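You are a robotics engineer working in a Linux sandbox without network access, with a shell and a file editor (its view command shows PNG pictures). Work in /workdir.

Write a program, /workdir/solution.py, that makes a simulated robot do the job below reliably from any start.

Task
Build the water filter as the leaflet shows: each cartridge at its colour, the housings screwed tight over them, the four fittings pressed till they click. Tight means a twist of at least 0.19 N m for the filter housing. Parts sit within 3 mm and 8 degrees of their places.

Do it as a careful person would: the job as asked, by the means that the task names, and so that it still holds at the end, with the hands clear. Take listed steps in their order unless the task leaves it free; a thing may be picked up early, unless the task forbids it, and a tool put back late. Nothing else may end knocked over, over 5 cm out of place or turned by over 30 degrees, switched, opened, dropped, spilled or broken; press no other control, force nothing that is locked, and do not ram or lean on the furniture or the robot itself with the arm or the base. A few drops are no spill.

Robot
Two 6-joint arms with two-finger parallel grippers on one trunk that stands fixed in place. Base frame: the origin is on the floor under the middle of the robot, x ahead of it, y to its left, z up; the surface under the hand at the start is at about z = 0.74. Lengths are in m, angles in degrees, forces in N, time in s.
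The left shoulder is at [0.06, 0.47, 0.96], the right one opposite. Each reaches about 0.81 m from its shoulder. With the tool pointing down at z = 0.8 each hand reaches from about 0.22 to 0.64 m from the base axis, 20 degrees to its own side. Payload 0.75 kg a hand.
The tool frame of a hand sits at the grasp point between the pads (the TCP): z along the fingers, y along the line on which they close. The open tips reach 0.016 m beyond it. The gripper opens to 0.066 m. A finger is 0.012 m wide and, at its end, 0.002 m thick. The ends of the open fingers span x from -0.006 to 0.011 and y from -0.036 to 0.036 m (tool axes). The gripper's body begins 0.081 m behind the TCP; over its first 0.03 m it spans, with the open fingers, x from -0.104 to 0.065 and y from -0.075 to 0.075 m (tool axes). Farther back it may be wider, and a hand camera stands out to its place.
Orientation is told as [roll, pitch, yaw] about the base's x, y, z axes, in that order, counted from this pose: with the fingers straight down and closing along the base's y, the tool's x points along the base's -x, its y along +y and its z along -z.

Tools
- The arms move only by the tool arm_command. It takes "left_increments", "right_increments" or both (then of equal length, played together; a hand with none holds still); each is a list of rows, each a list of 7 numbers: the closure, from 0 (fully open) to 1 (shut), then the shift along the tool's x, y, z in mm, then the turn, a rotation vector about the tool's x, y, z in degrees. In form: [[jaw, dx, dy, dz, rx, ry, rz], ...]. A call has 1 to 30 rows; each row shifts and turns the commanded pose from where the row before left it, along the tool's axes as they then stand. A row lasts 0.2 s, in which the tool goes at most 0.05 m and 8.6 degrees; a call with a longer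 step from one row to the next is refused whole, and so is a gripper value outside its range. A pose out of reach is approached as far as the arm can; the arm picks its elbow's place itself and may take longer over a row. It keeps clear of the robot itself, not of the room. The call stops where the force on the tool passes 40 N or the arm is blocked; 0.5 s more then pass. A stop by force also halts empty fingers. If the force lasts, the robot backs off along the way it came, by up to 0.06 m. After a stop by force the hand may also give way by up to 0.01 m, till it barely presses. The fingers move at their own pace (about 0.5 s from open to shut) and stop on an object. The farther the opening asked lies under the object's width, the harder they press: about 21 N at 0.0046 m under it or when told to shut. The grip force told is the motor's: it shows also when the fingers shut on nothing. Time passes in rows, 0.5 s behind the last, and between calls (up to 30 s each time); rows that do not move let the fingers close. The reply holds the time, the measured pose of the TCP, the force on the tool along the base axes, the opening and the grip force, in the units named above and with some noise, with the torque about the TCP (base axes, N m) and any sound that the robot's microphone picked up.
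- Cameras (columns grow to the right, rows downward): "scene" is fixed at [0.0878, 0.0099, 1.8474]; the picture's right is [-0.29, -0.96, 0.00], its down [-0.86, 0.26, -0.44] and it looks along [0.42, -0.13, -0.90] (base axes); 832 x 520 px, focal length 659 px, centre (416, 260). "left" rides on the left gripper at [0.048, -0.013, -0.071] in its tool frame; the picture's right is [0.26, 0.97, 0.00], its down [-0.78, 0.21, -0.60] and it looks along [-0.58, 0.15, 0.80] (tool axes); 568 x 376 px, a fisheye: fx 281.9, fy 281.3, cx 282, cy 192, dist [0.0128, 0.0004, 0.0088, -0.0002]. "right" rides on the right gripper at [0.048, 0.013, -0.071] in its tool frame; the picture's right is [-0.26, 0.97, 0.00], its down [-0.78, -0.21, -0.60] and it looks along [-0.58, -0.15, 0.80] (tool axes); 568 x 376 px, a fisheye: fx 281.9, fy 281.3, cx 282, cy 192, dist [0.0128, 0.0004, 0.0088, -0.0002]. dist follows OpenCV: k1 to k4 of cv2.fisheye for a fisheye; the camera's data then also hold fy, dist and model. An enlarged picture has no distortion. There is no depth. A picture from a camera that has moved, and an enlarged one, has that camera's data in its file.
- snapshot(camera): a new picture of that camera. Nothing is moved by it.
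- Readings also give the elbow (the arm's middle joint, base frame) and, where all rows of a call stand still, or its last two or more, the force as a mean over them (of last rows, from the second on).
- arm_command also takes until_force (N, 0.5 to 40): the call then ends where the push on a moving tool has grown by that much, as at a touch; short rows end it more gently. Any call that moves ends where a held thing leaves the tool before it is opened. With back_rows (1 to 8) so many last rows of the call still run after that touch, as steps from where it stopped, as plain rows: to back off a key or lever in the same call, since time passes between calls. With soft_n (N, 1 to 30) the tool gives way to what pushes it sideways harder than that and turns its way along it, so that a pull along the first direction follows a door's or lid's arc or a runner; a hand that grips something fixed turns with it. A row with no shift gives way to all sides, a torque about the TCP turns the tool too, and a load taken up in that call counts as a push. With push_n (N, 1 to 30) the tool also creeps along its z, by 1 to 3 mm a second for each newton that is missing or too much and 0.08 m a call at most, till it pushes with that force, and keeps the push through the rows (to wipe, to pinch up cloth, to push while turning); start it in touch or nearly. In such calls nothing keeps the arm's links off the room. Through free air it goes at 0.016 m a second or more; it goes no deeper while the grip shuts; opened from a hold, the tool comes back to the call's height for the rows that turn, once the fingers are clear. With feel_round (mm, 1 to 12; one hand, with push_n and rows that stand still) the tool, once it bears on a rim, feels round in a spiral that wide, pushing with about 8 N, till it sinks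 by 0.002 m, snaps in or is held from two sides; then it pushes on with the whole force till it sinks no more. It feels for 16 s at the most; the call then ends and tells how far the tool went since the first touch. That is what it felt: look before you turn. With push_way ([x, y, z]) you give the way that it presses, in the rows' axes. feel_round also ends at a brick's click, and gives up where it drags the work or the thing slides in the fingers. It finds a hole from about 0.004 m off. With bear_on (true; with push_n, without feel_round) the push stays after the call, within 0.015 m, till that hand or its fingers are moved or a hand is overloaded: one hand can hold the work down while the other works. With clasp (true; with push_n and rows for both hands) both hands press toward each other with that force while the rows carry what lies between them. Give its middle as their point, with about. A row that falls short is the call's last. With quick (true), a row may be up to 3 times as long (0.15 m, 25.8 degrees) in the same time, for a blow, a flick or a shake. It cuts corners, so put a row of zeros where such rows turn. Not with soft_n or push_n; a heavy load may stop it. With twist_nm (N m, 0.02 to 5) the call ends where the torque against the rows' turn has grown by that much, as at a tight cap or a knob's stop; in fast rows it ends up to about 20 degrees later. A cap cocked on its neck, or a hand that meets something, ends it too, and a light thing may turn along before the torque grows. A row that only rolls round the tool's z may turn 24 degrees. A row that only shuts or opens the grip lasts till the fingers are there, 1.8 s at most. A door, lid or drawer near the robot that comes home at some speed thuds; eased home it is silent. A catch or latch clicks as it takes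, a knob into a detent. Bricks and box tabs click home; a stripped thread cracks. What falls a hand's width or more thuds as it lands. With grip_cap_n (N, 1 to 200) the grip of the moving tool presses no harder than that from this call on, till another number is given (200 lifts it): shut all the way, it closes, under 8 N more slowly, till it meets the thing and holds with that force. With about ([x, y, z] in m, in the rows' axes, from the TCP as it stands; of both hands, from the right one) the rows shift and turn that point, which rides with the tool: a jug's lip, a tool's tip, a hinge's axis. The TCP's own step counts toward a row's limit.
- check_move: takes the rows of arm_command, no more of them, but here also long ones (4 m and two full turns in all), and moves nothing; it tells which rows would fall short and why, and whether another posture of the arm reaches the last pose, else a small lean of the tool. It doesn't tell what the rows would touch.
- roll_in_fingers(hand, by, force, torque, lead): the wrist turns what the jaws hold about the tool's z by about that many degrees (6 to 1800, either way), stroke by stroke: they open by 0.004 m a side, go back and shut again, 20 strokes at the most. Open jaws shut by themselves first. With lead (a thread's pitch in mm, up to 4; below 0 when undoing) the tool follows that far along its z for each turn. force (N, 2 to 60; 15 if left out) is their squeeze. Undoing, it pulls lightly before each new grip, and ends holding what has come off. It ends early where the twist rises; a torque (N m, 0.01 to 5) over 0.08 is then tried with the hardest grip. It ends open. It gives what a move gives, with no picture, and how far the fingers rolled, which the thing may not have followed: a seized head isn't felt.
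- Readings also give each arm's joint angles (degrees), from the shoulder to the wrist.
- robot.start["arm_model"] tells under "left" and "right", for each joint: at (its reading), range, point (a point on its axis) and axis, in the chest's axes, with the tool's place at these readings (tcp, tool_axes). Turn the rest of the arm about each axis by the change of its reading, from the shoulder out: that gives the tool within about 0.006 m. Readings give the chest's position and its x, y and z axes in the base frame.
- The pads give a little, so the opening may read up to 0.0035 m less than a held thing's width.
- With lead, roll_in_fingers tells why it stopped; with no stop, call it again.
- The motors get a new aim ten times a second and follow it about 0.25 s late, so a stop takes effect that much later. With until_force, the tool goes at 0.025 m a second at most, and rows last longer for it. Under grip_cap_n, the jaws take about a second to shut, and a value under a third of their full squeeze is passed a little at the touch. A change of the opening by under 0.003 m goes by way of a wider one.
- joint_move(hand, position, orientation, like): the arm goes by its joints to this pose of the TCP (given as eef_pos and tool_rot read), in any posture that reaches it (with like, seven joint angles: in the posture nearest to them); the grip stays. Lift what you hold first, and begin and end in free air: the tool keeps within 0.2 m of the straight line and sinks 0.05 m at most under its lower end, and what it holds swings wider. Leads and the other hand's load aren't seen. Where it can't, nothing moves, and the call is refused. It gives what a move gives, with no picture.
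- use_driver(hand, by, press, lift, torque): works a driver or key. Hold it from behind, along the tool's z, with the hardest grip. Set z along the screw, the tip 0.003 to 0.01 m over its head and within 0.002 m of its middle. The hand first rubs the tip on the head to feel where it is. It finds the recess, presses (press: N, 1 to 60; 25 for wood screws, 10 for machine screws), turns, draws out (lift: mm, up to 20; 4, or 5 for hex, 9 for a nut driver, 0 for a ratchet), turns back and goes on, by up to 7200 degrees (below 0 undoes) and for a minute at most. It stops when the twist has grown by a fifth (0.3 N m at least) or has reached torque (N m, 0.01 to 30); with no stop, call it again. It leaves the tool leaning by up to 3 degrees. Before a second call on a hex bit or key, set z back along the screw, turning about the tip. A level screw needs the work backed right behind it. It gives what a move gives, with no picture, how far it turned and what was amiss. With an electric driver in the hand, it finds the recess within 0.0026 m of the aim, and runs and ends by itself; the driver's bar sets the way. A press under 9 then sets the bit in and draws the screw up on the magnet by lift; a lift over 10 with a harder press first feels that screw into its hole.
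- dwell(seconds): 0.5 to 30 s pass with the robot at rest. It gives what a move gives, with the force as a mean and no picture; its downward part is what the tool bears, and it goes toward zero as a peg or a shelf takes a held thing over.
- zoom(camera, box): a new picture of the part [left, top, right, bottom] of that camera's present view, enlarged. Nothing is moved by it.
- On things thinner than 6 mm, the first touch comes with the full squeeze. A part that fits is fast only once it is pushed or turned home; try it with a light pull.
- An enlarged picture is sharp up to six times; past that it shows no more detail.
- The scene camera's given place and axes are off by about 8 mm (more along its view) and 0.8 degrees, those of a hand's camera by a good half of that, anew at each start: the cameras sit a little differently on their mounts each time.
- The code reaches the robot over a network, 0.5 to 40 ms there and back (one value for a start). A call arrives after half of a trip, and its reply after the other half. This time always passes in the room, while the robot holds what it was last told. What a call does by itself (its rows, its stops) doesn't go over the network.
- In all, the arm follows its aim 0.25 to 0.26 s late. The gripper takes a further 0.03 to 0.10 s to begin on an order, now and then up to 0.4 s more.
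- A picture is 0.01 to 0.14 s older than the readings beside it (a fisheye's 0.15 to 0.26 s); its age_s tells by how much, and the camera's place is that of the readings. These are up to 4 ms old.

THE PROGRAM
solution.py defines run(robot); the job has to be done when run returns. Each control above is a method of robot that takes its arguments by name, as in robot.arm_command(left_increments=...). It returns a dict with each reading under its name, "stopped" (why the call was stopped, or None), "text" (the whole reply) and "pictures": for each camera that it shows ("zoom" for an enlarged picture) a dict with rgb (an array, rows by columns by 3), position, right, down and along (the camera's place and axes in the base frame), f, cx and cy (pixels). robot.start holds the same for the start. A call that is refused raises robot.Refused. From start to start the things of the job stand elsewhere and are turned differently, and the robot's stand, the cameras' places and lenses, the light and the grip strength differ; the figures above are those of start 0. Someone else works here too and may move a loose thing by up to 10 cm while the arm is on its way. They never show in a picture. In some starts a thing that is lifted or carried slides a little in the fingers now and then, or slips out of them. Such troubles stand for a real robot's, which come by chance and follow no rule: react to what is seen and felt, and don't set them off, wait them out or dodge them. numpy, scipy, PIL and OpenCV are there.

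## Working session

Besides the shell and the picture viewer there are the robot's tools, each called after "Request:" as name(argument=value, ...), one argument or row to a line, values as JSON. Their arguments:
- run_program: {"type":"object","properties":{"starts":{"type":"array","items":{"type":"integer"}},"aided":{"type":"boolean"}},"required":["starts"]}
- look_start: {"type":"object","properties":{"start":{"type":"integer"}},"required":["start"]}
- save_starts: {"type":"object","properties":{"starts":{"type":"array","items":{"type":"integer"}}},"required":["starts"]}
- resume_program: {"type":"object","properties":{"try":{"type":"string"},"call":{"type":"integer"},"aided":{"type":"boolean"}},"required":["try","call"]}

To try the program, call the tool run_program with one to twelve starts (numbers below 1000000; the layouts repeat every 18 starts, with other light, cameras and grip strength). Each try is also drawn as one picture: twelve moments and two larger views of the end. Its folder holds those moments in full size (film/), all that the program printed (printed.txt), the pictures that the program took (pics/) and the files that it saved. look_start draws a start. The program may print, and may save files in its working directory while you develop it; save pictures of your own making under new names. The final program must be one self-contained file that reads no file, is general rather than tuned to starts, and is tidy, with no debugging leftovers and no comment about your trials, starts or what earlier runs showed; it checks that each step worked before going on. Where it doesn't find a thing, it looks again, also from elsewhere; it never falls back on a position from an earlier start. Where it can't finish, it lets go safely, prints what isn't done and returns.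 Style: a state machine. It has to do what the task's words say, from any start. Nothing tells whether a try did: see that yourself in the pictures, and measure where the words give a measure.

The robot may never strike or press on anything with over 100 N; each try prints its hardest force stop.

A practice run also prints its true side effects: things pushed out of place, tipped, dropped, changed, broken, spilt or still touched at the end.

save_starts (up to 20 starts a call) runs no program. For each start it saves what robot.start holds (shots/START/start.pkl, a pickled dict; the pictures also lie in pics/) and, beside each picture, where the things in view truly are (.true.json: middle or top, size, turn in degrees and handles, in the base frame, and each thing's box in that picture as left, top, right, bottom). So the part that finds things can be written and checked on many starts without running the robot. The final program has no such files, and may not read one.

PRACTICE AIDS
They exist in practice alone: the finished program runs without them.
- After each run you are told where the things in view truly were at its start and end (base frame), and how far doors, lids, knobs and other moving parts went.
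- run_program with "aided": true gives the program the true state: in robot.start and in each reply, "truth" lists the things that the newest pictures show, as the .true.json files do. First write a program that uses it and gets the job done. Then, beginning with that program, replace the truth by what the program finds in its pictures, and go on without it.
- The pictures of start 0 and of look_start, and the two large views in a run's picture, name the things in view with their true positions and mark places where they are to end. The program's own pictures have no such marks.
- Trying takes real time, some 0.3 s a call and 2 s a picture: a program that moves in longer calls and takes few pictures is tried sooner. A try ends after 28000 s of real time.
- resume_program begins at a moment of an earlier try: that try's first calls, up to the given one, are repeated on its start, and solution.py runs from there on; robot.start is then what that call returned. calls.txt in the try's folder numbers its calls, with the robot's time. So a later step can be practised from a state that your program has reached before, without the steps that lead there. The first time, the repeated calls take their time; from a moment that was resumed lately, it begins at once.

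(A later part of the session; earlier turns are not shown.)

```bash
cd /workdir; cat src/h_plan.py src/h_slide.py
```

```text
# ------------------------------------------------------------------------------------ grasps

PINCH = np.array([3.5, 0, 13]) * MM         # the point between the fingertips that takes a part
HOVER = 0.045
AZIMUTHS = np.arange(24) * 15 * DEG
LEANS = np.array([0, *(side * lean for lean in (12, 24, 34, 43, 51, 58, 65, 77, 90, 103, 115, 124, 133, 142) for side in (1, -1))]) * DEG


@dataclass
class Grip:
    """Where the fingers pinch a part, in millimetres; with no closing line, anyhow across its axis."""
    centre: tuple
    width: float
    cost: float = 0.0
    closing: tuple = None


@dataclass
class Seat:
    """Where a part goes on the base, and how far it travels into that place; in millimetres."""
    place: tuple
    height: float
    depth: float
    turn: float = 0.0

    @property
    def pose(self):
        return frame(rot_z(self.turn), np.array([*self.place, self.height]) * MM)


CARTRIDGE_GRIPS = [Grip((0, 0, 72), 38.8), Grip((0, 0, 50), 38.8, 0.4)]
GRIPS = {SEDIMENT: CARTRIDGE_GRIPS, CARBON: CARTRIDGE_GRIPS, FINE: CARTRIDGE_GRIPS,
         HOUSING: [Grip((0, 0, 88), 54), Grip((0, 0, 62), 54, 0.3), Grip((0, 0, 36), 54, 0.9)],
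         STOPPER: [Grip((0, 0, 22.5), 16.4)],
         KNOB: [Grip((0, 0, 12), 26.3), Grip((0, 0, 9.5), 19, 1.0, (0, 0, 1))],
         ELBOW: [Grip((0, 0, 30), 18), Grip((8, 0, 30), 34, 0.1, (1, 0, 0)), Grip((0, 0, 19.5), 38.9, 0.6, (0, 0, 1))],
         SPOUT: [Grip((0, 0, 23), 24.9), Grip((0, 0, 48), 9, 1.0), Grip((0, 0, 70), 9, 1.4),
                 Grip((7.6, 0, 98.2), 9, 1.6, (-1, 0, 1)), Grip((26, 0, 105.8), 9, 1.8, (0, 0, 1))]}
CARTRIDGE_SEATS = {kind: Seat(place, 9.7, 16) for kind, place in zip((SEDIMENT, CARBON, FINE), BOSSES)}
HOUSING_SEATS = [Seat(place, 7, 94) for place in BOSSES]
FITTING_SEATS = {STOPPER: Seat(VENT, -12.4, 12.4), KNOB: Seat(TAP, 0.5, 13.5),
                 ELBOW: Seat(INLET, -13, 13, np.pi), SPOUT: Seat(OUTLET, -12.4, 12.4, -np.pi / 2)}


def leaned(azimuth, lean):
    """Tool axes with the fingers leaning from straight down toward this azimuth."""
    return rot_z(azimuth) @ rot_y(-lean) @ TOOL_DOWN


def raised(pose, height):
    return shift(UP * height) @ pose


def opening_for(width):
    return min(width + 0.014, OPEN)


def place_points(poses, points):
    return points @ np.swapaxes(poses[..., :3, :3], -1, -2) + poses[..., None, :3, 3]


class Grasps:
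    """The ways to hold one kind of part, as tool poses in the part's frame.

    Grasps of one family hold the part alike: on a round part they differ only in azimuth.
    """

    def __init__(self, kind):
        rows = []
        for number, grip in enumerate(GRIPS[kind]):
            centres, radii, room = gripper_balls(grip.width * MM + 1 * MM)
            if grip.closing is None:
                turns = [(k, leaned(azimuth, lean)) for k, lean in enumerate(LEANS) for azimuth in AZIMUTHS]
            else:
                turns = [(side, turn_onto(np.eye(3)[1], way * np.array(grip.closing)) @ leaned(0, lean))
                         for side, way in enumerate((1, -1)) for lean in np.arange(45) * 8 * DEG]
            for k, axes in turns:
                pose = frame(axes, np.array(grip.centre) * MM - axes @ PINCH)
                if np.all(kind.shape.distance(apply(pose, centres)) > radii + (room - 2 * MM) * (room > 4.5 * MM) - 0.3 * MM):
                    rows.append((pose, grip.width * MM, number * len(LEANS) + k if kind.round else len(rows), grip.cost))
        self.kind = kind
        self.poses, self.widths, self.families, self.costs = (np.array(column) for column in zip(*rows))
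        self.ways_in = {}

    def way_in(self, up):
        """Which grasps the open fingers reach from above, when this direction of the part is up."""
        key = tuple(np.round(up, 2))
        if key not in self.ways_in:
            free = (self.poses[:, :3, 2] @ up < -0.33) & (np.abs(self.poses[:, :3, 1] @ up) < 0.4)
            for width in np.unique(self.widths):
                centres, radii, _ = gripper_balls(opening_for(width))
                for lift in (0, 0.012, 0.026, HOVER):
                    some = free & (self.widths == width)
                    points = place_points(self.poses[some], centres) + up * lift
                    free[some] = np.all(self.kind.shape.distance(points) > radii + 1.5 * MM, 1)
            self.ways_in[key] = free
        return self.ways_in[key]

    def by_family(self, costs):
        least = np.full((*costs.shape[:-1], self.families.max() + 1), np.inf)
        np.minimum.at(least.T, self.families, costs.T)
        return least


# ---------------------------------------------------------------------------------- planning

@dataclass
class Stop:
    """A place to put a part."""
    support: Thing          # what the part is put on or in; None for the table or the board's top
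    local: np.ndarray       # the part's pose there, in the frame of that support
    depth: float            # how far it travels into its place

    @property
    def pose(self):
        return self.local if self.support is None else self.support.pose @ self.local


@dataclass
class Leg:
    """One pick and place."""
    cost: float
    arm: Arm
    thing: Thing
    grasp: np.ndarray       # the tool's pose in the part's frame
    width: float
    stop: Stop


@dataclass
class Stroke:
    """An arc through which one hand can turn a housing."""
    arm: Arm
    lean: float
    first: float            # azimuths in the frame of the base; the hand turns from first down to last
    last: float


class Planner:
    def __init__(self, world):
        self.world = world
        self.grasps = {kind: Grasps(kind) for kind in GRIPS}
        self.barred = []        # arms and tool poses at which a pick failed

    # -- clearance

    def clearance(self, centres, radii, obstacles):
        """For each set of balls, the least gap to the table and to the obstacles, up to 3 cm."""
        gaps = np.minimum(centres[..., 2] - TABLE - radii, 0.03)
        radii = np.broadcast_to(radii, gaps.shape)
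        low = centres - (radii + 0.03)[..., None]
        high = centres + (radii + 0.03)[..., None]
        for shape, pose in obstacles:
            points = apply(pose, shape.points)
            near = low[..., 2] < points[:, 2].max(initial=0)
            near[near] = np.all((low[near] < points.max(0, initial=-9)) & (high[near] > points.min(0, initial=9)), -1)
            gaps[near] = np.minimum(gaps[near], shape.distance(apply(inverse(pose), centres[near])) - radii[near])
        return gaps.min(-1)

    def obstacles(self, *left_out):
        world = self.world
        things = [(thing.shape, thing.pose) for thing in world.known(*left_out)]
        return things + [(TRUNK, np.eye(4)), (world.clothes if world.board.known else UNSEEN, np.eye(4))]

    @staticmethod
    def assembled(base_pose):
        """The base at this pose with its housings on, as obstacles."""
        return [(BASE.shape, base_pose)] + [(HOUSING.shape, base_pose @ seat.pose) for seat in HOUSING_SEATS]

    def strain(self, arm, tools, lifts):
        """The cost of the arm's postures at these tool poses and straight above them."""
        costs = np.zeros(len(tools))
        for lift in lifts:
            live = np.isfinite(costs)
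            angles = joint_angles(arm.shoulder, raised(tools[live], lift)) - arm.errors[:6]
            margin = joint_margin(angles)
            cost = np.maximum(1 - margin / (14 * DEG), 0) ** 2 + 0.1 * np.abs(angles[:, 3]) + 0.04 * np.abs(angles[:, 5])
            costs[live] = np.maximum(costs[live], np.where(margin > 0, cost, np.inf))
        return costs

    def tool_costs(self, arm, tools, width, obstacles, lift, lenient=False):
        """The cost of taking or leaving a part at each tool pose; infinite where it can't be done."""
        costs = self.strain(arm, tools, (lift, 0.0)) + 0.5 * (0.9 + tools[:, 2, 2]).clip(0)
        centres, radii, room = gripper_balls(opening_for(width))
        radii = radii + room - lenient * np.maximum(room / 2, 2 * MM)
        some = np.nonzero(np.isfinite(costs))[0]
        for chunk in np.array_split(some, len(some) // 4000 + 1):
            points = place_points(tools[chunk], centres)
            clear = self.clearance(points, radii, obstacles) > 0
            spare = self.clearance(points[clear, 12:], radii[12:], obstacles)
            costs[chunk[clear]] += 1.2 * np.maximum(1 - spare / 0.012, 0) ** 2
            costs[chunk[~clear]] = np.inf
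        return costs

    def grasp_costs(self, arm, kind, poses, obstacles, lift):
        """The cost of each grasp on a part at each of the poses."""
        grasps = self.grasps[kind]
        costs = np.full((len(poses), len(grasps.poses)), np.inf)
        open_ways = np.array([grasps.way_in(pose[2, :3]) for pose in poses])
        for width in np.unique(grasps.widths):
            at, which = np.nonzero(open_ways & (grasps.widths == width))
            costs[at, which] = self.tool_costs(arm, poses[at] @ grasps.poses[which], width, obstacles, lift)
        return costs + grasps.costs + 6 * (poses[:, 2, :3] @ grasps.poses[:, :3, 1].T) ** 2

    # -- pick and place

    def free_spots(self, thing, obstacles):
        """A few level places with room to put the thing down."""
        world = self.world
        x, y = np.meshgrid(np.arange(-0.29, 0.3, 0.02), np.arange(-0.15, 0.27, 0.02))
        spots = apply(world.board.pose, np.column_stack([x.ravel(), y.ravel(), 0 * x.ravel()]))
        levels = world.level(spots[:, None] + circle(UP, 12)[0] * (thing.radius + 0.008))
        spots[:, 2] = levels[:, 0] + 0.01
        room = np.min([shape.distance(apply(inverse(pose), spots)) for shape, pose in obstacles if shape is not BOARD.shape], 0)
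        reach = np.min([norm((spots - arm.shoulder)[:, :2]) for arm in world.arms], 0)
        worth = np.minimum(room - thing.radius, 0.06) - 0.3 * np.maximum(reach - 0.42, 0)
        worth[(np.ptp(levels, axis=1) > 0) | (room < thing.radius + 0.015)] = -np.inf
        return Fitter.distinct(spots[np.argsort(-worth)[:np.isfinite(worth).sum()]], np.eye(3), 0.07, 9) - UP * 0.01

    def stopovers(self, thing, obstacles):
        """Places for putting the thing down to take it anew."""
        kind, board, spots, found = thing.kind, self.world.board, self.free_spots(thing, obstacles), []
        for rest, odds in kind.rests:
            upright = rest[2, 2] > 0.99
            if odds > -0.1 and kind is not STOPPER:
                for spot in spots:
                    for yaw in [0.0] if upright else AZIMUTHS[::2]:
                        pose = frame(rot_z(yaw) @ rest, spot) @ shift(-thing.pivot)
                        found.append(Stop(None, raised(pose, spot[2] - apply(pose, thing.shape.points)[:, 2].min()), 0.0))
        if kind in (STOPPER, ELBOW, SPOUT):
            depth = FITTING_SEATS[kind].depth * MM
            for hole in np.array(HOLDERS) * MM:
                for yaw in [0.0] if kind.round else AZIMUTHS[::2]:
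                    stop = Stop(board, frame(rot_z(yaw), hole - UP * depth), depth)
                    above = apply(stop.pose, thing.shape.points[thing.shape.points[:, 2] > depth + 2 * MM])
                    if self.clearance(above, 0.0, [entry for entry in obstacles if entry[0] is not board.shape]) > 0.008:
                        found.append(stop)
        return found

    def costs_at(self, kind, poses, obstacles, lift=HOVER):
        """The cost of each grasp for each arm, on a part at each of the poses."""
        return np.array([self.grasp_costs(arm, kind, np.array(poses), obstacles, lift) for arm in self.world.arms])

    def start_costs(self, thing, obstacles):
        """The cost of each grasp on the part where it is; those like ones that failed there cost more."""
        grasps, costs = self.grasps[thing.kind], self.costs_at(thing.kind, [thing.pose], obstacles)[:, 0]
        for arm, tool in self.barred:
            if norm(tool[:3, 3] - thing.middle) < thing.radius + 0.02:
                alike = np.sum(grasps.poses[:, :3, :3] * (thing.pose[:3, :3].T @ tool[:3, :3]), (1, 2)) > 2.85
                costs[self.world.arms.index(arm), alike] += 1.5
        return costs

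    def is_crowded(self, thing):
        """Whether the housings, once they stand, will make this loose part hard to take."""
        if self.world.base.distance(thing.points).min() > 0.12:
            return False
        obstacles = self.obstacles(thing)
        later = self.start_costs(thing, obstacles + self.assembled(self.world.base.pose)).min()
        return later > 2.5 and later > self.start_costs(thing, obstacles).min() + 1

    def next_leg(self, thing, seat, base_path=None):
        """The first leg of the cheapest way to bring the thing to its seat, or None.

        With the poses that the base is yet to pass, the leg takes the thing out of its way.
        """
        world, kind, grasps = self.world, thing.kind, self.grasps[thing.kind]
        stops, base_pose = [Stop(world.base, seat.pose, seat.depth * MM)], world.base.pose
        obstacles = at_seat = self.obstacles(thing)
        starts = self.start_costs(thing, obstacles)
        if base_path is not None:
            base_pose = base_path[-1]
            at_seat = self.assembled(base_pose)[:None if kind in FITTING_SEATS else 1]
            obstacles = obstacles + self.assembled(base_pose) + [(BASE.shape, pose) for pose in base_path[:-1]]
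        ends = self.costs_at(kind, [base_pose @ seat.pose], at_seat, seat.depth * MM + 0.025)
        onward = grasps.by_family(ends)         # per arm, stop and family: the cost from there on
        totals = grasps.by_family(starts)[:, None] + onward
        wanted = starts.min() < np.inf and (totals.min() > 2.5 or base_path is not None)
        extra = self.stopovers(thing, obstacles) if wanted else []
        if extra:
            stops += extra
            between = self.costs_at(kind, [stop.pose for stop in extra], obstacles)
            ends, families = np.concatenate([ends, between], 1), grasps.by_family(between)
            penalty = np.array([2.0 + (stop.local[2, 2] < 0.99) * kind.round for stop in extra])
            for _ in range(3):
                rest = (families + onward.min(1, keepdims=True)).min((0, 2)) + penalty
                onward = np.concatenate([onward[:, :1], families + rest[:, None]], 1)
            totals = grasps.by_family(starts)[:, None] + onward
        if base_path is not None:
            totals[:, 0] = np.inf
        if not np.isfinite(totals.min()):
            return None
        arm, number, family = np.unravel_index(totals.argmin(), totals.shape)
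        pick, put = (np.where(grasps.families == family, costs, np.inf).argmin() for costs in (starts[arm], ends[arm, number]))
        stop = stops[number]
        stop.local = stop.local @ grasps.poses[put] @ inverse(grasps.poses[pick])
        return Leg(totals.min(), world.arms[arm], thing, grasps.poses[pick], grasps.widths[pick], stop)

    def fit_stop(self, leg, stops):
        """The best of the stops for the part as it now sits in the hand, or None."""
        thing = leg.thing
        turns = [frame(rot_z(spin)) for spin in (wrap(np.arange(48) * 7.5 * DEG) if thing.kind.round else [0.0])]
        stops = [Stop(stop.support, stop.local @ turn, stop.depth) for stop in stops for turn in turns]
        if not stops:
            return None
        tools = np.array([stop.pose for stop in stops]) @ inverse(thing.local)
        costs = self.tool_costs(leg.arm, tools, leg.width, self.obstacles(thing), max(stop.depth for stop in stops) + 0.015, True)
        costs += 0.3 * (np.arange(len(stops)) % len(turns) > 0)
        return stops[costs.argmin()] if np.isfinite(costs.min()) else None

    # -- screwing

    @staticmethod
    def screw_grasp(place, lean, azimuth):
        """The tool's pose on a housing, in the frame of the base."""
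        axes = leaned(azimuth, lean)
        return frame(axes, np.array([*place, 93]) * MM - axes @ (PINCH * (lean != 0, 1, 1)))

    def best_stroke(self, base_pose, place, obstacles):
        """The widest arc, leaning the hand no more than pays."""
        centres, radii, room = gripper_balls(OPEN)
        step, best, merit = 5 * DEG, None, 0.0
        azimuths = np.arange(-72, 73) * step
        for lean in np.array([0, 14, 22, 30, 38, 46, 54, 62]) * DEG:
            tools = base_pose @ np.array([self.screw_grasp(place, lean, azimuth) for azimuth in azimuths[:72]])
            clear = self.clearance(place_points(tools, centres), radii + room, obstacles) > 0
            for arm in self.world.arms:
                angles = joint_angles(arm.shoulder, tools) - arm.errors[:6]
                good = clear & (joint_margin(angles) > 3 * DEG) & np.isfinite(self.strain(arm, tools, (0.035,)))
                length = 0
                for k in range(len(azimuths)):
                    smooth = np.abs(angles[k % 72] - angles[(k - 1) % 72]).max() < 3 * step
                    length = (length + 1 if smooth else 1) if good[k % 72] else 0
                    if (length - 1) * step * (1 - 0.25 * lean) > merit:
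                        best, merit = Stroke(arm, lean, azimuths[k], azimuths[k - length + 1]), (length - 1) * step * (1 - 0.25 * lean)
        return best

    # -- ways through the air

    def arm_clearance(self, arm, postures, obstacles):
        """The tool's places, and the least gap round the forearm, the hand and what it holds."""
        centres, radii, _ = gripper_balls(arm.gap)
        if arm.held is not None:
            centres = np.vstack([centres, apply(arm.held.local, arm.held.shape.points[::2])])
        links = [chain(arm.shoulder, angles) for angles in postures]
        tools = np.array([tool for tool, _, _ in links])
        forearms = np.array([np.linspace(places[2], places[3], 6) for _, _, places in links])
        radii = np.concatenate([[0.045] * 6, radii, np.zeros(len(centres) - len(radii))])
        return tools[:, :3, 3], self.clearance(np.concatenate([forearms, place_points(tools, centres)], 1), radii, obstacles)

    def waypoints(self, arm, angles):
        """Postures above and behind this one."""
        tool = chain(arm.shoulder, angles)[0]
        back = -rot_z(angles[0])[:, 0]
        steps = [UP * rise + back * inward for rise, inward in ((0.04, 0), (0.09, 0), (0.16, 0), (0.04, 0.04), (0.09, 0.07), (0.17, 0.14))]
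        postures = [joint_angles(arm.shoulder, shift(step) @ tool) for step in steps]
        postures.append(np.array([angles[0], -12 * DEG, 82 * DEG, 0, 85 * DEG, angles[5] / 2]))
        return [posture for posture in postures if joint_margin(posture) > 0]

    def route(self, arm, goal):
        """Postures that lead to the goal clear of everything, or None."""
        others = [(other.shape(), np.eye(4)) for other in self.world.arms if other is not arm]
        obstacles = self.obstacles(arm.held) + others
        nodes = np.array([arm.angles, goal, *self.waypoints(arm, arm.angles), *self.waypoints(arm, goal)])
        ends, end_gaps = self.arm_clearance(arm, nodes[:2], obstacles)
        for margin, ramp in ((0.028, 0.3), (0.012, 0.1), (0.005, 0.0)):
            lengths = norm((nodes[:, None] - nodes) * (2, 2, 1.5, 1, 1, 0.7)) + 0.25
            checked = set()
            while True:
                total, before = dijkstra(lengths, indices=0, return_predecessors=True)
                if not np.isfinite(total[1]):
                    break
                path = [1]
                while path[0] != 0:
                    path.insert(0, before[path[0]])
                for a, b in zip(path, path[1:]):
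                    if (a, b) not in checked:
                        postures = np.linspace(nodes[a], nodes[b], int(lengths[a, b] / 0.06) + 2)
                        places, gaps = self.arm_clearance(arm, postures, obstacles)
                        needed = (end_gaps + ramp * norm(places[:, None] - ends)).min(1).clip(max=margin) - 2 * MM
                        if np.any(gaps < needed):
                            lengths[a, b] = np.inf
                            break
                        checked.add((a, b))
                else:
                    return list(nodes[path[1:]])
        return None

    def viewpoint(self, arm, target, distance, earlier=()):
        """A posture from which the hand camera sees the target, unlike the earlier ones; or None."""
        lens = arm.camera.local
        sight = unit(lens[:3, 2] - 0.35 * lens[:3, 1])      # past the fingertips
        axes = [leaned(azimuth, lean * DEG) for azimuth in AZIMUTHS[::2] for lean in (-35, -18, 0, 18, 35, 50, 65)]
        tools = np.array([frame(turn, target - turn @ (lens[:3, 3] + sight * distance * far)) for turn in axes for far in (1, 1.3, 1.7)])
        postures = joint_angles(arm.shoulder, tools)
        eyes = place_points(tools, lens[None, :3, 3])[:, 0]
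        rays = unit(target - eyes)
        costs = 0.25 * norm(postures - arm.angles) + 2 * norm(eyes - target) / distance + 2.5 * rays[:, 2]
        for posture in earlier:
            costs += 3 * np.exp(-norm(postures - posture) ** 2 / 0.8)
        for thing in self.world.known(arm.held):
            if thing.distance(target[None])[0] > 2 * MM:
                back = inverse(thing.pose)
                costs += 3 * thing.shape.hides(apply(back, target), apply(back, eyes), 0.005)
        good = np.nonzero((joint_margin(postures) > 4 * DEG) & (rays[:, 2] < -0.35))[0]
        obstacles = self.obstacles(arm.held)
        for k in good[np.argsort(costs[good])]:
            if self.arm_clearance(arm, postures[k:k + 1], obstacles)[1][0] > 0.028 and tools[k, 2, 3] > TABLE + 0.14:
                return postures[k]
        return None


# --------------------------------------------------------------------------- moving the base

SPIGOT_WIDTH = 12.6 * MM
DRAG_LIFT = 10 * MM


@dataclass
class Drag:
    """One hand lifts an end of the base by its spigot and draws it along; the other end trails."""
    arm: Arm
    grasp: np.ndarray       # the tool's pose in the frame of the base
    move: np.ndarray
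    path: list              # poses that the base passes in this drag and the next
    blockers: list          # parts that must be out of the way first


def flat(points):
    return points[..., 0] + 1j * points[..., 1]


class Mover:
    """Plans drags that bring the base within easy reach.

    The base is too heavy to carry, and pushed it takes the board along.  Its places are pairs
    of complex numbers: where its middle is and where its x points.
    """

    STEPS = 6
    HANDLES = flat(np.array(BOSSES[::2])) * MM
    FEET = np.array([(115 + 47j, 115 - 47j), (-115 + 47j, -115 - 47j)]) * MM     # those across from each handle

    def __init__(self, world, planner):
        self.world, self.planner = world, planner
        grid = flat(np.dstack(np.meshgrid(*[np.arange(-8, 9) * 0.025] * 2))).ravel()
        self.moves = grid[(np.abs(grid) > 0.03) & (np.abs(grid) < 0.205) & (grid.real < 0.06)]

    def trail(self, middle, way, end):
        """The places that the base passes in each of the moves; the last axis is that of time."""
        handle, arm = self.HANDLES[end], self.HANDLES[end] - self.FEET[end].mean()
        step = self.moves / self.STEPS
        held, way, places = (middle + way * handle)[..., None], way[..., None], []
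        for _ in range(self.STEPS):
            way = way * np.exp(1j * np.imag(step * np.conj(way * arm)) / (abs(arm) ** 2 + 0.07 ** 2))
            held = held + step
            places.append((held - way * handle, way))
        return np.moveaxis(np.array(places), 0, -1)

    def reach(self, points):
        return np.min([np.abs(points - flat(arm.shoulder)) for arm in self.world.arms], 0)

    def on_board(self, points):
        board = self.world.board.pose
        local = (points - flat(board[:3, 3])) / flat(board[:3, 0])
        return (np.abs(local.real) < 0.31) & (np.abs(local.imag) < 0.163)

    @staticmethod
    def gaps(middle, way, points):
        """The least distance from the base to the points."""
        local = (points - middle[..., None]) / way[..., None]
        return np.hypot(np.maximum(np.abs(local.real) - 0.13, 0), np.maximum(np.abs(local.imag) - 0.062, 0)).min(-1)

    def hardship(self, middle, way):
        """How hard the job is with the base at these places."""
        def at(places):
            return middle[..., None] + way[..., None] * flat(np.array(places)) * MM

        bosses, holes = at(BOSSES), at([INLET, VENT, TAP, OUTLET])
        behind = np.clip((self.reach(holes).mean(-1) - self.reach(bosses).mean(-1)) / 0.06, 0, 1)
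        cost = np.sum(np.maximum((self.reach(bosses) - 0.575) / 0.03, 0) ** 1.5, -1) + behind
        cost += np.sum(np.maximum((self.reach(holes) + 0.03 * behind[..., None] - 0.58) / 0.04, 0) ** 1.5, -1)
        cost += np.sum(np.maximum(0.33 - holes.real, 0) / 0.02, -1)
        holders = flat(apply(self.world.board.pose, np.array(HOLDERS) * MM))
        return cost + np.maximum(0.085 - self.gaps(middle, way, holders), 0) / 0.025

    def sweep(self, middle, way, end, parts):
        """For each move from these places: the path, what the move costs, and which parts it meets."""
        middles, ways = self.trail(middle, way, end)
        feet = middles[..., None] + ways[..., None] * self.FEET[end]
        blocks = flat(apply(self.world.board.pose, BOARD.shape.points[8:]))
        allowed = self.on_board(feet).all((-1, -2)) & (self.gaps(middles, ways, blocks).min(-1) > 0.025)
        allowed &= self.on_board(middle[..., None] + way[..., None] * self.FEET[end]).all(-1)[..., None]
        margins, met = np.append([0.018] * (self.STEPS - 1), 0.03), []
        for part in parts:
            points = part.points
            outline = flat(points[(points @ circle(UP, 8)[0].T).argmax(0)])
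            now = self.gaps(middle, way, outline)[..., None, None]
            met.append(np.any(self.gaps(middles, ways, outline) < np.minimum(margins, now - 2 * MM), -1))
        return middles, ways, np.where(allowed, 1 + 3 * np.abs(self.moves), np.inf), np.stack(met, -1)

    def holds(self, end):
        """For each move, the best arm and grasp on this end's spigot, and what they cost."""
        world, planner = self.world, self.planner
        spigot = np.array([*BOSSES[2 * end], 15]) * MM
        axes = [leaned(azimuth, lean) for azimuth in AZIMUTHS for lean in LEANS[:15]]
        grasps = np.array([frame(turn, spigot - turn @ PINCH) for turn in axes])
        shifts = np.array([shift((move.real, move.imag, DRAG_LIFT)) for share in (0.35, 0.7, 1) for move in self.moves * share])
        others, best = planner.obstacles(world.base), [(np.inf, None, None)] * len(self.moves)
        for arm in world.arms:
            tools = world.base.pose @ grasps
            costs = planner.tool_costs(arm, tools, SPIGOT_WIDTH, planner.obstacles(), 0.03)
            order = np.argsort(costs)[:np.isfinite(costs).sum()]
            for k in np.unique(np.append(order[:3], order[:60:12])):
                along = planner.tool_costs(arm, shifts @ tools[k], SPIGOT_WIDTH, others, 0.02).reshape(3, -1).max(0)
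                best = [min(old, (max(new, costs[k]), arm, grasps[k]), key=lambda entry: entry[0]) for old, new in zip(best, along)]
        return best

    def plan(self, fixed=()):
        """The first of the one or two drags that pay best, or None.  The fixed parts stay where they are."""
        world = self.world
        middle, way = (np.array(flat(world.base.pose[:3, column])) for column in (3, 0))
        least, best = self.hardship(middle, way) - 0.3, None
        if least < 1:
            return None
        parts = [part for part in world.parts if part.known]
        fees = np.array([1000 if part in fixed else 0.7 if part.kind in (ELBOW, SPOUT) else 1.3 for part in parts])
        for end in (0, 1):
            middles, ways, costs, met = self.sweep(middle, way, end, parts)
            if not np.isfinite(costs).any():
                continue
            holds = self.holds(end)
            costs += 0.5 * np.array([hold[0] for hold in holds])
            alone = costs + met @ fees + self.hardship(middles[:, -1], ways[:, -1])
            for k in np.argsort(alone)[:min(np.isfinite(alone).sum(), 50)]:
                options = [(alone[k], middles[k], ways[k], met[k])]
                for second in (0, 1):
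                    middle_k, way_k = np.array(middles[k, -1]), np.array(ways[k, -1])
                    more_middles, more_ways, more, more_met = self.sweep(middle_k, way_k, second, parts)
                    more += np.maximum(self.reach(middle_k + way_k * self.HANDLES[second]) - 0.66, 0) * 20 + 0.5
                    both = costs[k] + more + (met[k] | more_met) @ fees + self.hardship(more_middles[:, -1], more_ways[:, -1])
                    n = both.argmin()
                    options.append((both[n], np.append(middles[k], more_middles[n]), np.append(ways[k], more_ways[n]), met[k] | more_met[n]))
                cost, path_middles, path_ways, in_way = min(options, key=lambda option: option[0])
                if cost < least:
                    height = TABLE + BOARD_THICKNESS + BASE_HEIGHT
                    path = [frame(rot_z(np.angle(b)), (a.real, a.imag, height)) for a, b in zip(path_middles[1::2], path_ways[1::2])]
                    move = np.array([self.moves[k].real, self.moves[k].imag, 0])
                    least, best = cost, Drag(*holds[k][1:], move, path, [part for part, hit in zip(parts, in_way) if hit])
        return best
```

```bash
cd /workdir; cat src/i_skills.py src/j_job.py; cat dev/dbg.py dev/plan.py dev/all.sh
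```

```text
# ------------------------------------------------------------------------------------ skills

IN_HAND = (spread(0.8 * MM, tilt=1.5 * DEG), spread(5 * MM, tilt=10 * DEG))
NUDGED = (spread(0.5 * MM, 0.1 * MM, 0.05 * DEG, 0.2 * DEG), spread(8 * MM, 1 * MM, 0.3 * DEG, 3 * DEG))
THREAD_PITCH = 2 * MM
THREAD_LENGTH = 1075 * DEG


class Setback(Exception):
    """Something did not work out; the job looks again and goes on from what it sees."""


def cube(centre, half):
    return centre + np.vstack([np.eye(3), -np.eye(3)]) * half


class Skills:
    """What the arms can do."""

    def __init__(self, world, planner):
        self.world, self.planner = world, planner

    # -- getting about

    def go(self, arm, posture):
        """Takes the arm to a posture through free air."""
        if not arm.aim_known:
            arm.reset_aim()
        path = self.planner.route(arm, posture)
        if path is None:
            raise Setback("no free way for the arm")
        if not arm.follow(path, rest=1):
            raise Setback("the arm was stopped on its way")
        if np.abs(arm.angles - posture).max() > 8 * DEG:
            arm.command([], rest=5)
            if np.abs(arm.angles - posture).max() > 8 * DEG:
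                arm.aim = arm.readings
                raise Setback("the arm did not arrive")

    def park(self, arm):
        """Takes the arm to its side, out of the scene camera's view."""
        posture = np.array([72 if arm.side == "left" else -72, -18, 102, 0, 96, 0]) * DEG
        if np.abs(arm.angles - posture).max() > 0.2:
            self.go(arm, posture)

    def call(self, arm):
        """Makes room for this arm; the first time, it learns where its fingers and camera truly are."""
        world = self.world
        for other in world.arms:
            if other is not arm:
                self.park(other)
        if arm.calibrated:
            return
        earlier = []
        for _ in range(3):
            posture = self.planner.viewpoint(arm, world.base.middle, 0.22, earlier)
            if posture is None:
                break
            earlier.append(posture)
            self.go(arm, posture)
            self.see_fingers(arm)
            view = arm.look(world.base.points)
            if world.measure(view, world.base, 3) is False:
                self.find_base(view)
            world.take_white(view)
        arm.calibrated = True

    def see_fingers(self, arm):
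        view = arm.look(apply(arm.pose, [(0, 0.05, -0.02), (0, -0.05, -0.02), (0, 0, 0.03)]))
        self.world.measure(view, self.world.fingers[arm], 3, fitter=Fitter(view, [(finger_edges(arm.gap), np.eye(4))], np.zeros(3)))

    def find_base(self, view):
        if self.world.track(view, self.world.base, NUDGED) is False:
            self.world.base.known = False
            raise Setback("the base is not where it was")

    def look_at(self, arm, thing, earlier=()):
        """Brings a hand camera to bear on a loose part and measures it."""
        posture = self.planner.viewpoint(arm, thing.middle, 0.13 + thing.radius, earlier)
        if posture is not None:
            self.go(arm, posture)
            self.see_loose(arm, thing)
        return posture

    def see_loose(self, arm, thing):
        world = self.world
        view = arm.look(cube(thing.middle, thing.radius + 0.02))
        doubts = [world.rest_doubt(thing, thing.pose, across, across / thing.radius) for across in (0.7 * MM, 6 * MM)]
        if world.track(view, thing, [0.4 * doubts[0], doubts[1]]) is False:
            thing.known = False
            raise Setback(f"the {thing.kind.name} is not where it was")

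    # -- picking

    def pick(self, leg):
        arm, thing, planner = leg.arm, leg.thing, self.planner
        self.call(arm)
        arm.jaw = 1 - opening_for(leg.width) / OPEN
        self.go(arm, arm.solve(raised(thing.pose @ leg.grasp, HOVER)))
        for height in (HOVER, 0.018):
            self.see_loose(arm, thing)
            tool = thing.pose @ leg.grasp
            if planner.tool_costs(arm, tool[None], leg.width, planner.obstacles(thing), HOVER, True)[0] == np.inf:
                raise Setback(f"the {thing.kind.name} needs another grasp")
            if height == HOVER:
                arm.settle(raised(tool, HOVER), 5 * MM, PINCH, 1)
                arm.line(raised(tool, 0.018), 0.012, rest=1)
        arm.settle(raised(tool, 0.018), 3 * MM, PINCH, 1)
        arm.line(tool, 0.006)
        arm.settle(tool, 1.5 * MM, PINCH, 2)
        if norm(apply(arm.pose, PINCH) - apply(tool, PINCH)) > 6 * MM:
            self.let_go(arm, leg.width)
            raise Setback(f"the fingers did not get round the {thing.kind.name}")
        thing.pass_to(arm)
        arm.grip(0)
        if abs(arm.gap + 1.5 * MM - leg.width) > 4.5 * MM:
            thing.pass_to(None)
            self.let_go(arm, leg.width)
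            raise Setback(f"the fingers missed the {thing.kind.name}")
        arm.held = thing
        self.centre_in_hand(leg)
        arm.line(raised(arm.pose, HOVER), 0.012, rest=1)
        self.see_held(arm, arm.look(thing.points))

    @staticmethod
    def centre_in_hand(leg):
        """Shutting the fingers has pushed the part into line with them."""
        thing, planned = leg.thing, inverse(leg.grasp)
        change = twist_between(thing.local, planned, PINCH) * (0, 1, 0, 0.7, 0, 0.7)
        thing.local = moved(thing.local, change, PINCH)
        thing.loosen(np.diag([0.7 * MM, 0.7 * MM, 0.7 * MM, 3 * DEG, 2.5 * DEG, 3 * DEG]))

    def see_held(self, arm, view):
        thing = arm.held
        if arm.gap < 4 * MM:
            arm.held, thing.known = None, False
            thing.pass_to(None)
            raise Setback(f"the {thing.kind.name} slipped out of the fingers")
        return self.world.track(view, thing, IN_HAND)

    def let_go(self, arm, width, height=HOVER):
        arm.grip(opening_for(width))
        arm.held = None
        arm.line(raised(arm.pose, height), 0.012, rest=1)

    # -- putting

    def see_stop(self, arm, stop):
        """Measures what is held against what it is to go on or in."""
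        view = arm.look(np.vstack([arm.held.points, cube(stop.pose[:3, 3], 0.06 if stop.support else 0.0)]))
        if stop.support is self.world.base:
            self.find_base(view)
        elif stop.support is not None:
            self.world.track(view, stop.support, NUDGED)
        self.see_held(arm, view)

    def bring(self, leg):
        """Brings the held part over its stop and lines it up there."""
        arm, thing = leg.arm, leg.thing
        for height in (0.022, 0.022, 0.005):
            stop = self.planner.fit_stop(leg, [leg.stop])
            if stop is None:
                raise Setback(f"the {thing.kind.name} can't be put there as it is held")
            leg.stop = stop
            tool = raised(stop.pose, stop.depth + height) @ inverse(thing.local)
            distance, angle = gap_between(arm.pose, tool)
            if distance > 0.035 or angle > 12 * DEG:
                self.go(arm, arm.solve(tool))
            elif distance > 3 * MM or angle > 1.5 * DEG:
                arm.line(tool, 0.006, rest=1)
            else:
                continue
            self.see_stop(arm, stop)

    def height_over(self, thing, stop):
        return (inverse(stop.pose) @ thing.pose)[2, 3] if stop.support else thing.middle[2] - apply(stop.pose, thing.pivot)[2]

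    def lower(self, leg, aside=(0, 0, 0)):
        """Lowers the part onto or into its stop; returns how far above its place it stays."""
        arm, thing, stop = leg.arm, leg.thing, leg.stop
        start = self.height_over(thing, stop)
        rest = shift(aside) @ stop.pose @ inverse(thing.local)
        arm.settle(raised(rest, start), 0.7 * MM, thing.local[:3, 3], 2)
        for height, step in ((stop.depth - 0.006, 0.003), (min(stop.depth - 0.006, 0.008), 0.01), (-0.004, 0.004)):
            if self.height_over(thing, stop) > height + 1 * MM:
                arm.line(raised(rest, height), step)
                if self.height_over(thing, stop) > max(height, 0) + 4.5 * MM:
                    break
        return self.height_over(thing, stop)

    def put(self, leg):
        """Sets the held part in its stop, and keeps hold of it."""
        arm, thing = leg.arm, leg.thing
        for attempt in range(6):
            self.bring(leg)
            stop = leg.stop
            aside = 1.3 * MM * (attempt > 1) * rot_z(attempt * np.pi / 2) @ unit((thing.middle - arm.camera.pose[:3, 3]) * (1, 1, 0))
            if self.lower(leg, aside) < (6 * MM if stop.depth else 12 * MM):
                return
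            arm.line(raised(arm.pose, stop.depth + 0.012 - self.height_over(thing, stop)), 0.006, rest=1)
            thing.loosen(spread(1 * MM, tilt=2 * DEG))
            self.see_stop(arm, stop)
        raise Setback(f"the {thing.kind.name} does not go in")

    def press(self, arm, thing):
        """Presses straight down till it clicks."""
        for force in (8, 14, 20, 27):
            if not arm.clicked:
                arm.push(-UP * force, thing.pose[:3, 3])
        arm.push(np.zeros(3), thing.pose[:3, 3], rows=2, rest=0)
        return arm.clicked

    def leave(self, leg):
        """Lets go of the part where it is, draws back and measures it."""
        arm, thing, world = leg.arm, leg.thing, self.world
        arm.push(np.zeros(3), thing.middle, rows=1, rest=0)
        thing.pass_to(world.base if leg.stop.support is world.base else None)
        self.let_go(arm, leg.width)
        if thing.parent is None:
            thing.loosen(spread(1 * MM, tilt=3 * DEG))
            return self.see_loose(arm, thing)
        return self.see_seated(arm, thing)

    def see_seated(self, arm, thing):
        view = arm.look(np.vstack([thing.points, cube(thing.pose[:3, 3], 0.06)]))
        self.find_base(view)
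        return self.world.track(view, thing, (spread(1 * MM, tilt=2 * DEG), spread(5 * MM, tilt=8 * DEG)))

    # -- screwing

    def screw(self, housing, place, stroke):
        """Turns the housing down its thread, stroke by stroke, till it is tight."""
        arm, base, turned = stroke.arm, self.world.base, 0.0
        azimuths = np.linspace(stroke.first, stroke.last, int((stroke.first - stroke.last) / (7 * DEG)) + 2)

        def posture(azimuth, height):
            return arm.solve(raised(base.pose @ self.planner.screw_grasp(place, stroke.lean, azimuth), height))

        self.call(arm)
        arm.jaw = 0.0
        self.go(arm, posture(stroke.first, 0.035))
        while turned < 2 * THREAD_LENGTH:
            self.find_base(arm.look(cube(housing.pose[:3, 3], 0.11)))
            arm.follow([posture(stroke.first, height) for height in (0.024, 0.012, 0.004, 0)], careful=True)
            arm.grip(0)
            before = arm.pose
            drops = (azimuths - stroke.first) * THREAD_PITCH / (2 * np.pi)
            tight = not arm.follow([posture(*entry) for entry in zip(azimuths, drops)], twist_nm=0.2)
            angle = (heading(before[:3, 1]) - heading(arm.pose[:3, 1]) + 15 * DEG) % (2 * np.pi) - 15 * DEG
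            turned += angle
            if tight:
                tight = self.tighten(arm, housing, turned)
            arm.grip(OPEN)
            if tight:
                arm.line(raised(arm.pose, 0.035), 0.012, rest=1)
                return
            back = np.linspace(stroke.first - angle, stroke.first, int(abs(angle) / (7 * DEG)) + 2)
            arm.follow([posture(back[0], height) for height in (0.012, 0.024)] + [posture(azimuth, 0.035) for azimuth in back], careful=True)
        raise Setback("a housing does not get tight")

    def tighten(self, arm, housing, turned):
        axis, start = housing.pose[:3, 3], arm.pose
        for k in range(1, 7):
            arm.follow([arm.solve(moved(start, np.array([0, 0, 0, 0, 0, -4 * k * DEG]), axis))], rest=1)
            torque = arm.reply[arm.side + "_wrist_torque"][2] + cross(arm.pose[:3, 3] - axis, arm.reply[arm.side + "_contact_force"])[2]
            print(f"    turned {turned / DEG:.0f} +{4 * k} got {wrap(heading(start[:3, 1]) - heading(arm.pose[:3, 1])) / DEG:.1f} torque {torque:.2f}")
            if torque > 0.42:
                return True
        return False


# ----------------------------------------------------------------------------- state machine

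@dataclass(eq=False)
class Step:
    """One thing to be done; steps of one stage may be taken in any order."""
    stage: int
    kind: Kind
    seat: Seat
    thing: Thing = None     # the part, once it sits in this place
    done: bool = False
    setbacks: int = 0


class Job:
    """Each state is a method that returns the next state, or None at the end."""

    MOST_SETBACKS = 8

    def __init__(self, robot):
        self.world = World(robot)
        self.planner = Planner(self.world)
        self.skills = Skills(self.world, self.planner)
        self.steps = [Step(0, kind, seat) for kind, seat in CARTRIDGE_SEATS.items()]
        self.steps += [Step(1, HOUSING, seat) for seat in HOUSING_SEATS]
        self.steps += [Step(2 + number, kind, seat) for number, (kind, seat) in enumerate(FITTING_SEATS.items())]
        self.step, self.leg, self.barred = self.steps[0], None, []

    def run(self, state):
        while state is not None:
            try:
                state = state()
            except (Setback, self.world.robot.Refused) as trouble:
                print(f"Setback: {trouble}.")
                self.step.setbacks += 1
                state = self.choose if self.step.setbacks < self.MOST_SETBACKS else self.finish

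    def look_round(self):
        """Clears the view and finds everything whose place isn't known."""
        for arm in self.world.arms:
            self.skills.park(arm)
        self.world.survey()
        if not (self.world.base.known and self.world.board.known):
            raise Setback("the base or its board is not to be seen")
        return self.choose

    def due(self):
        """The steps that may be taken now."""
        left = [step for step in self.steps if not step.done]
        begun = [step for step in left if step.thing is not None]
        return begun or [step for step in left if step.stage == left[0].stage]

    def choose(self):
        """Plans the next leg."""
        world, due = self.world, self.due()
        if not due:
            return self.finish
        if world.base.known:
            world.refresh()
        if not world.base.known:
            return self.look_round
        if self.leg and self.leg.arm.held:
            return self.put
        self.step = due[0]
        if self.step.thing is not None:
            return self.screw
        if self.step.kind is HOUSING:
            due = [max(due, key=lambda step: min(norm(apply(world.base.pose, step.seat.pose[:3, 3]) - arm.shoulder) for arm in world.arms))]
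        loose = [(step, thing) for step in due for thing in world.parts if thing.kind is step.kind and thing.parent is None]
        if not all(thing.known for _, thing in loose):
            self.step.setbacks += 1
            return self.look_round if self.step.setbacks < self.MOST_SETBACKS else self.finish
        legs = [(self.planner.next_leg(thing, step.seat, self.barred), step) for step, thing in loose]
        legs = [entry for entry in legs if entry[0] is not None]
        if not legs:
            thing = loose[0][1]
            self.skills.call(arm := min(world.arms, key=lambda arm: norm(thing.middle - arm.shoulder)))
            self.skills.look_at(arm, thing)
            raise Setback(f"no way to take the {thing.kind.name}")
        self.leg, self.step = min(legs, key=lambda entry: entry[0].cost)
        return self.pick

    def pick(self):
        self.skills.pick(self.leg)
        return self.put

    def put(self):
        leg, step = self.leg, self.step
        leg.arm.clicked = False
        self.skills.put(leg)
        if leg.stop.support is not self.world.base:
            self.skills.leave(leg)
            return self.choose
        if step.kind in FITTING_SEATS:
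            self.skills.press(leg.arm, leg.thing)
        self.skills.leave(leg)
        step.thing = leg.thing
        if step.kind is HOUSING:
            return self.screw
        step.done = True
        return self.choose

    def screw(self):
        world, step = self.world, self.step
        inside = [other.thing for other in self.steps if other.seat.place == step.seat.place]
        stroke = self.planner.best_stroke(world.base.pose, step.seat.place, self.planner.obstacles(*inside))
        if stroke is None:
            raise Setback("no room to turn the housing")
        self.skills.screw(step.thing, step.seat.place, stroke)
        self.skills.see_seated(stroke.arm, step.thing)
        step.done = True
        return self.choose

    def finish(self):
        for arm in self.world.arms:
            self.skills.park(arm)
        for step in self.steps:
            if not step.done:
                print(f"Not done: the {step.kind.name}.")


def run(robot):
    job = Job(robot)
    job.run(job.look_round)
"""dev hooks: logging, overlays, checkpoints. Nothing here goes into the final file."""
import sys,core,pickle,time,os,traceback,builtins
from core import *
import shapefit
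np.set_printoptions(precision=1,suppress=True,linewidth=220)
S=dict(n=0,calls=0,job=None,t=0,f=None,last=None,verbose=False)
def log(*a,show=False):
    if S['f'] is None: S['f']=open('log.txt','a')
    print(f"[{S['calls']} t{S['t']:.0f}]",*a,file=S['f'],flush=True)
    if show or S['verbose']: builtins.print(f"[{S['calls']}]",*a)
core.print=lambda *a: log(*a,show=not str(a[0]).startswith('   '))
class Rob:
    def __init__(s,r): s._r=r; s.start=r.start; s.Refused=r.Refused
    def __getattr__(s,k):
        f=getattr(s._r,k)
        def g(**kw):
            r=f(**kw); S['calls']+=1; S['t']=r.get('time_s') or S['t']
            if r.get('truth'): S['truth']=r['truth']
            h=[l[:170] for l in r['text'].split('\n') if not l.startswith(('time_s','left_','right_','chest','stops so','stopped')) and 'joints allow' not in l] if k not in('zoom','snapshot') else []
            if h or r.get('stopped'): log('  !!',*h,(r.get('stopped') or '')[:110])
            return r
        return g
def wrap_(cls,name,before=None,after=None):
    f=getattr(cls,name)
    def g(self,*a,**k):
        if before: before(self,*a,**k)
        r=f(self,*a,**k)
        if after: after(r,self,*a,**k)
        return r
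    g.__name__=name; setattr(cls,name,g)
def keep(r,self,*a,**k): S['last']=(self,r)
wrap_(Fitter,'refine',after=keep)
def m0(self,view,thing,*a,**k): S['last']=None; S['p0']=inverse(view.camera.pose)@thing.pose; S['c0']=view.camera.pose
def m1(r,self,view,thing,*a,**k):
    if S['last'] is None: log('    see',thing.kind.name,r); return
    F,m=S['last']; tw=twist_between(S['c0']@S['p0'],m.pose,apply(m.pose,thing.pivot)); S['n']+=1
    log(f"    see#{S['n']}",thing.kind.name,r,f'sup {m.support:.2f} n {m.count} st {m.strain:.1f}',tw[:3]/MM,tw[3:]/DEG)
    if view.camera is not self.camera or not r:
        try: cv2.imwrite(f"v{S['n']:03d}.jpg",shapefit.draw(F,m.pose,crop=False,size=568)[...,::-1],[1,80])
        except Exception as e: log('draw',e)
wrap_(World,'measure',m0,m1)
def line1(r,self,goal,*a,**k):
    t=twist_between(goal,self.pose,goal[:3,3]); log('   line z',round(goal[2,3],4),'err',t[:3]/MM,t[3:]/DEG,'F',self.reply[self.side+'_contact_force'])
wrap_(Arm,'line',after=line1)
def cmd1(r,s,aims,rest=0,**k):
    pickle.dump((S['calls'],s.side,s.aim,s.readings,S.get('prev'),rest,s.aim_known,s.reply[s.side+'_contact_force'],s.reply[s.side+'_wrist_torque'],s.held is not None,sys._getframe(2).f_code.co_name),open('cmd.pkl','ab'))
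wrap_(Arm,'command',lambda s,*a,**k:S.update(prev=(s.aim,s.readings)),cmd1)
def go1(r,self,arm,q):
    goal=arm.tool_at(q); t=twist_between(goal,arm.pose,goal[:3,3]); log('   go',arm.side,(q/DEG).round().astype(int),'err',t[:3]/MM,t[3:]/DEG)
wrap_(Skills,'go',after=go1)
wrap_(Arm,'grip',after=lambda r,s,o,**k: log('   grip',round(o,4),'gap',s.gap,s.reply[s.side+'_finger_force'],'F',s.reply[s.side+'_contact_force']))
def push1(r,s,force,*a,**k):
    th=s.held; log('   push',force,'F',s.reply[s.side+'_contact_force'],'' if th is None else (inverse(S['job'].world.base.pose)@th.pose)[:3,3]/MM)
wrap_(Arm,'push',after=push1)
wrap_(Skills,'lower',after=lambda r,s,leg,*a: log('  lower ->',round(r/MM,1),'off',(inverse(leg.stop.pose)@leg.thing.pose)[:3,3]/MM))
def seated(r,s,arm,th): log('  seated',th.kind.name,r,th.local[:3,3]/MM,'tilt %.1f yaw %.1f'%(np.degrees(np.arccos(min(th.local[2,2],1))),heading(th.local[:3,0])/DEG))
wrap_(Skills,'see_seated',after=seated)
wrap_(World,'is_there',after=lambda r,s,v,th: r is False and log('    not there',th.kind.name,round(S['last'][1].support,2),S['last'][1].count))
wrap_(Planner,'best_stroke',after=lambda r,*a: log('  stroke',r and (r.arm.side,round(r.lean/DEG),round((r.first-r.last)/DEG))))
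def desc(leg):
    a=leg.thing.pose@leg.grasp; T=leg.stop.pose@leg.grasp; s=leg.stop.support
    return f"{leg.thing.kind.name} {leg.arm.side} w{leg.width/MM:.0f} {np.degrees(np.arccos(-a[2,2])):.0f}>{np.degrees(np.arccos(-T[2,2])):.0f} {'table' if s is None else s.kind.name} c{leg.cost:.1f}"
def save(job,state):
    W=job.world; rb=W.robot; W.robot=None; P=job.planner.grasps; job.planner.grasps=None
    for a in W.arms: a.robot=None
    class Pk(pickle.Pickler):
        def persistent_id(s,o):
            if isinstance(o,Kind): return ('k',o.name)
            if isinstance(o,np.ndarray) and o.ndim==3 and o.dtype==np.uint8: return ('z',o.shape)
    Pk(open(f"ck{S['calls']}.pkl",'wb')).dump((job,state,S['n']))
    W.robot=rb; job.planner.grasps=P
    for a in W.arms: a.robot=rb
def load(path,robot):
    kinds={k.name:k for k in vars(core).values() if isinstance(k,Kind)}
    class U(pickle.Unpickler):
        def persistent_load(s,p): return kinds[p[1]] if p[0]=='k' else np.zeros(p[1],np.uint8)
    job,state,S['n']=U(open(path,'rb')).load(); W=job.world; W.robot=robot; job.planner.grasps={k:Grasps(k) for k in GRIPS}
    for a in W.arms: a.robot=robot
    for t in W.things: t.shape=t.kind.shape
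    S['calls']=int(path.split('ck')[-1][:-4]); return job,state
class Halt(BaseException): pass
def hook_states(until):
    for name in [n for n,f in vars(Job).items() if callable(f) and n in STATES]:
        def b(self,name=name):
            if until and until(self,name): raise Halt
            log(name.upper(),desc(self.leg) if name=='pick' else ''); save(self,name)
        wrap_(Job,name,b)
STATES='look_round choose pick put screw finish inspect move_base search press_home set_down'.split()
def main(robot,ck=None,until=None,verbose=False):
    S['verbose']=verbose; R=Rob(robot); t=time.time(); c=time.process_time(); hook_states(until)
    try:
        if ck: job,state=load(ck,R); S['job']=job; job.run(getattr(job,state))
        else: job=S['job']=Job(R); job.run(job.look_round)
    except Halt: pass
    except Exception: log(traceback.format_exc()[-700:],show=True)
    log(f"END t{S['t']:.0f} real {time.time()-t:.0f} cpu {time.process_time()-c:.0f}",''.join('x' if s.done else '.' for s in S['job'].steps),show=True)
from fake import *
def load(n):
    R=type('R',(),{})(); R.start=pickle.load(open(f'/workdir/shots/{n}/start.pkl','rb')); W=World(R); poses,W.clothes=pickle.load(open(f'w{n}.pkl','rb'))
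    for th,(k,p) in zip(W.things,poses): th.known=k; th.put(p,spread(.002))
    return W
def desc(leg,th):
    if leg is None: return 'NONE'
    a=th.pose@leg.grasp; T=leg.stop.pose@leg.grasp
    return f"{leg.arm.side[0]}{np.degrees(np.arccos(-a[2,2])):.0f}>{np.degrees(np.arccos(-T[2,2])):.0f}{'t' if leg.stop.support is None else 'h' if leg.stop.support.kind is BOARD else ''}"
def seat_of(th): return CARTRIDGE_SEATS.get(th.kind) or FITTING_SEATS.get(th.kind) or HOUSING_SEATS[1]
nm=lambda th: th.kind.name.split()[-1][:2]
def prepare(W,P,out):
    M=Mover(W,P); fixed=[]
    for k in range(9):
        d=M.plan(fixed)
        if d is None: break
        if d.blockers:
            th=d.blockers[0]; leg=P.next_leg(th,seat_of(th),d.path); out.append(f'clear-{nm(th)}:{desc(leg,th)}')
            if leg is None: fixed.append(th)
            else: th.put(leg.stop.pose,spread(.001))
        else:
            T=W.base.pose@d.grasp; W.base.put(d.path[2],spread(.001)); out.append(f'DRAG-{d.arm.side[0]}{np.degrees(np.arccos(-T[2,2])):.0f}({d.move[0]*100:.0f},{d.move[1]*100:.0f})')
    for th in W.parts[6:]:
        if P.is_crowded(th):
            leg=P.next_leg(th,seat_of(th),[W.base.pose]); out.append(f'early-{nm(th)}:{desc(leg,th)}')
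            if leg: th.put(leg.stop.pose,spread(.001))
    out.append(f'@{W.base.pose[0,3]:.2f},{W.base.pose[1,3]:.2f},{heading(W.base.pose[:,0])/DEG:.0f}')
if __name__=='__main__':
  P=None
  for n in map(int,sys.argv[1:]):
    W=load(n); t=time.time()
    if P is None: P=Planner(W)
    P.world=W; out=[]; prepare(W,P,out); out.append(f'{time.time()-t:.0f}s')
    def do(th,seat):
        o=[]
        for k in range(4):
            leg=P.next_leg(th,seat); o.append(desc(leg,th)+(f'({leg.cost:.1f})' if leg and k==0 else ''))
            if leg is None or leg.stop.support is W.base: break
            th.put(leg.stop.pose,spread(.001))
        th.put(seat.pose,spread(.001),W.base); out.append(nm(th)+':'+','.join(o))
    for th in W.parts[:3]: do(th,CARTRIDGE_SEATS[th.kind])
    seats=sorted(HOUSING_SEATS,key=lambda s:-norm(apply(W.base.pose,s.pose[:3,3])-W.arms[0].shoulder))
    for th,seat in zip(sorted(W.parts[3:6],key=lambda t:t.middle[0]),seats):
        do(th,seat); inner=[c for c in W.parts[:3] if CARTRIDGE_SEATS[c.kind].place==seat.place]
        s=P.best_stroke(W.base.pose,seat.place,P.obstacles(th,*inner)); out.append('[NONE]' if s is None else f'[{s.arm.side[0]}{s.lean/DEG:.0f}/{(s.first-s.last)/DEG:.0f}]')
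    for th in W.parts[6:]: do(th,FITTING_SEATS[th.kind])
    print(n,f'{time.time()-t:.0f}s',*out,flush=True)
(python3 $1 0 1 2 3 4 6 7 > /tmp/a.txt 2>&1 &  python3 $1 8 10 11 14 15 16 17 > /tmp/b.txt 2>&1; wait); cat /tmp/a.txt /tmp/b.txt | cut -c1-420
```

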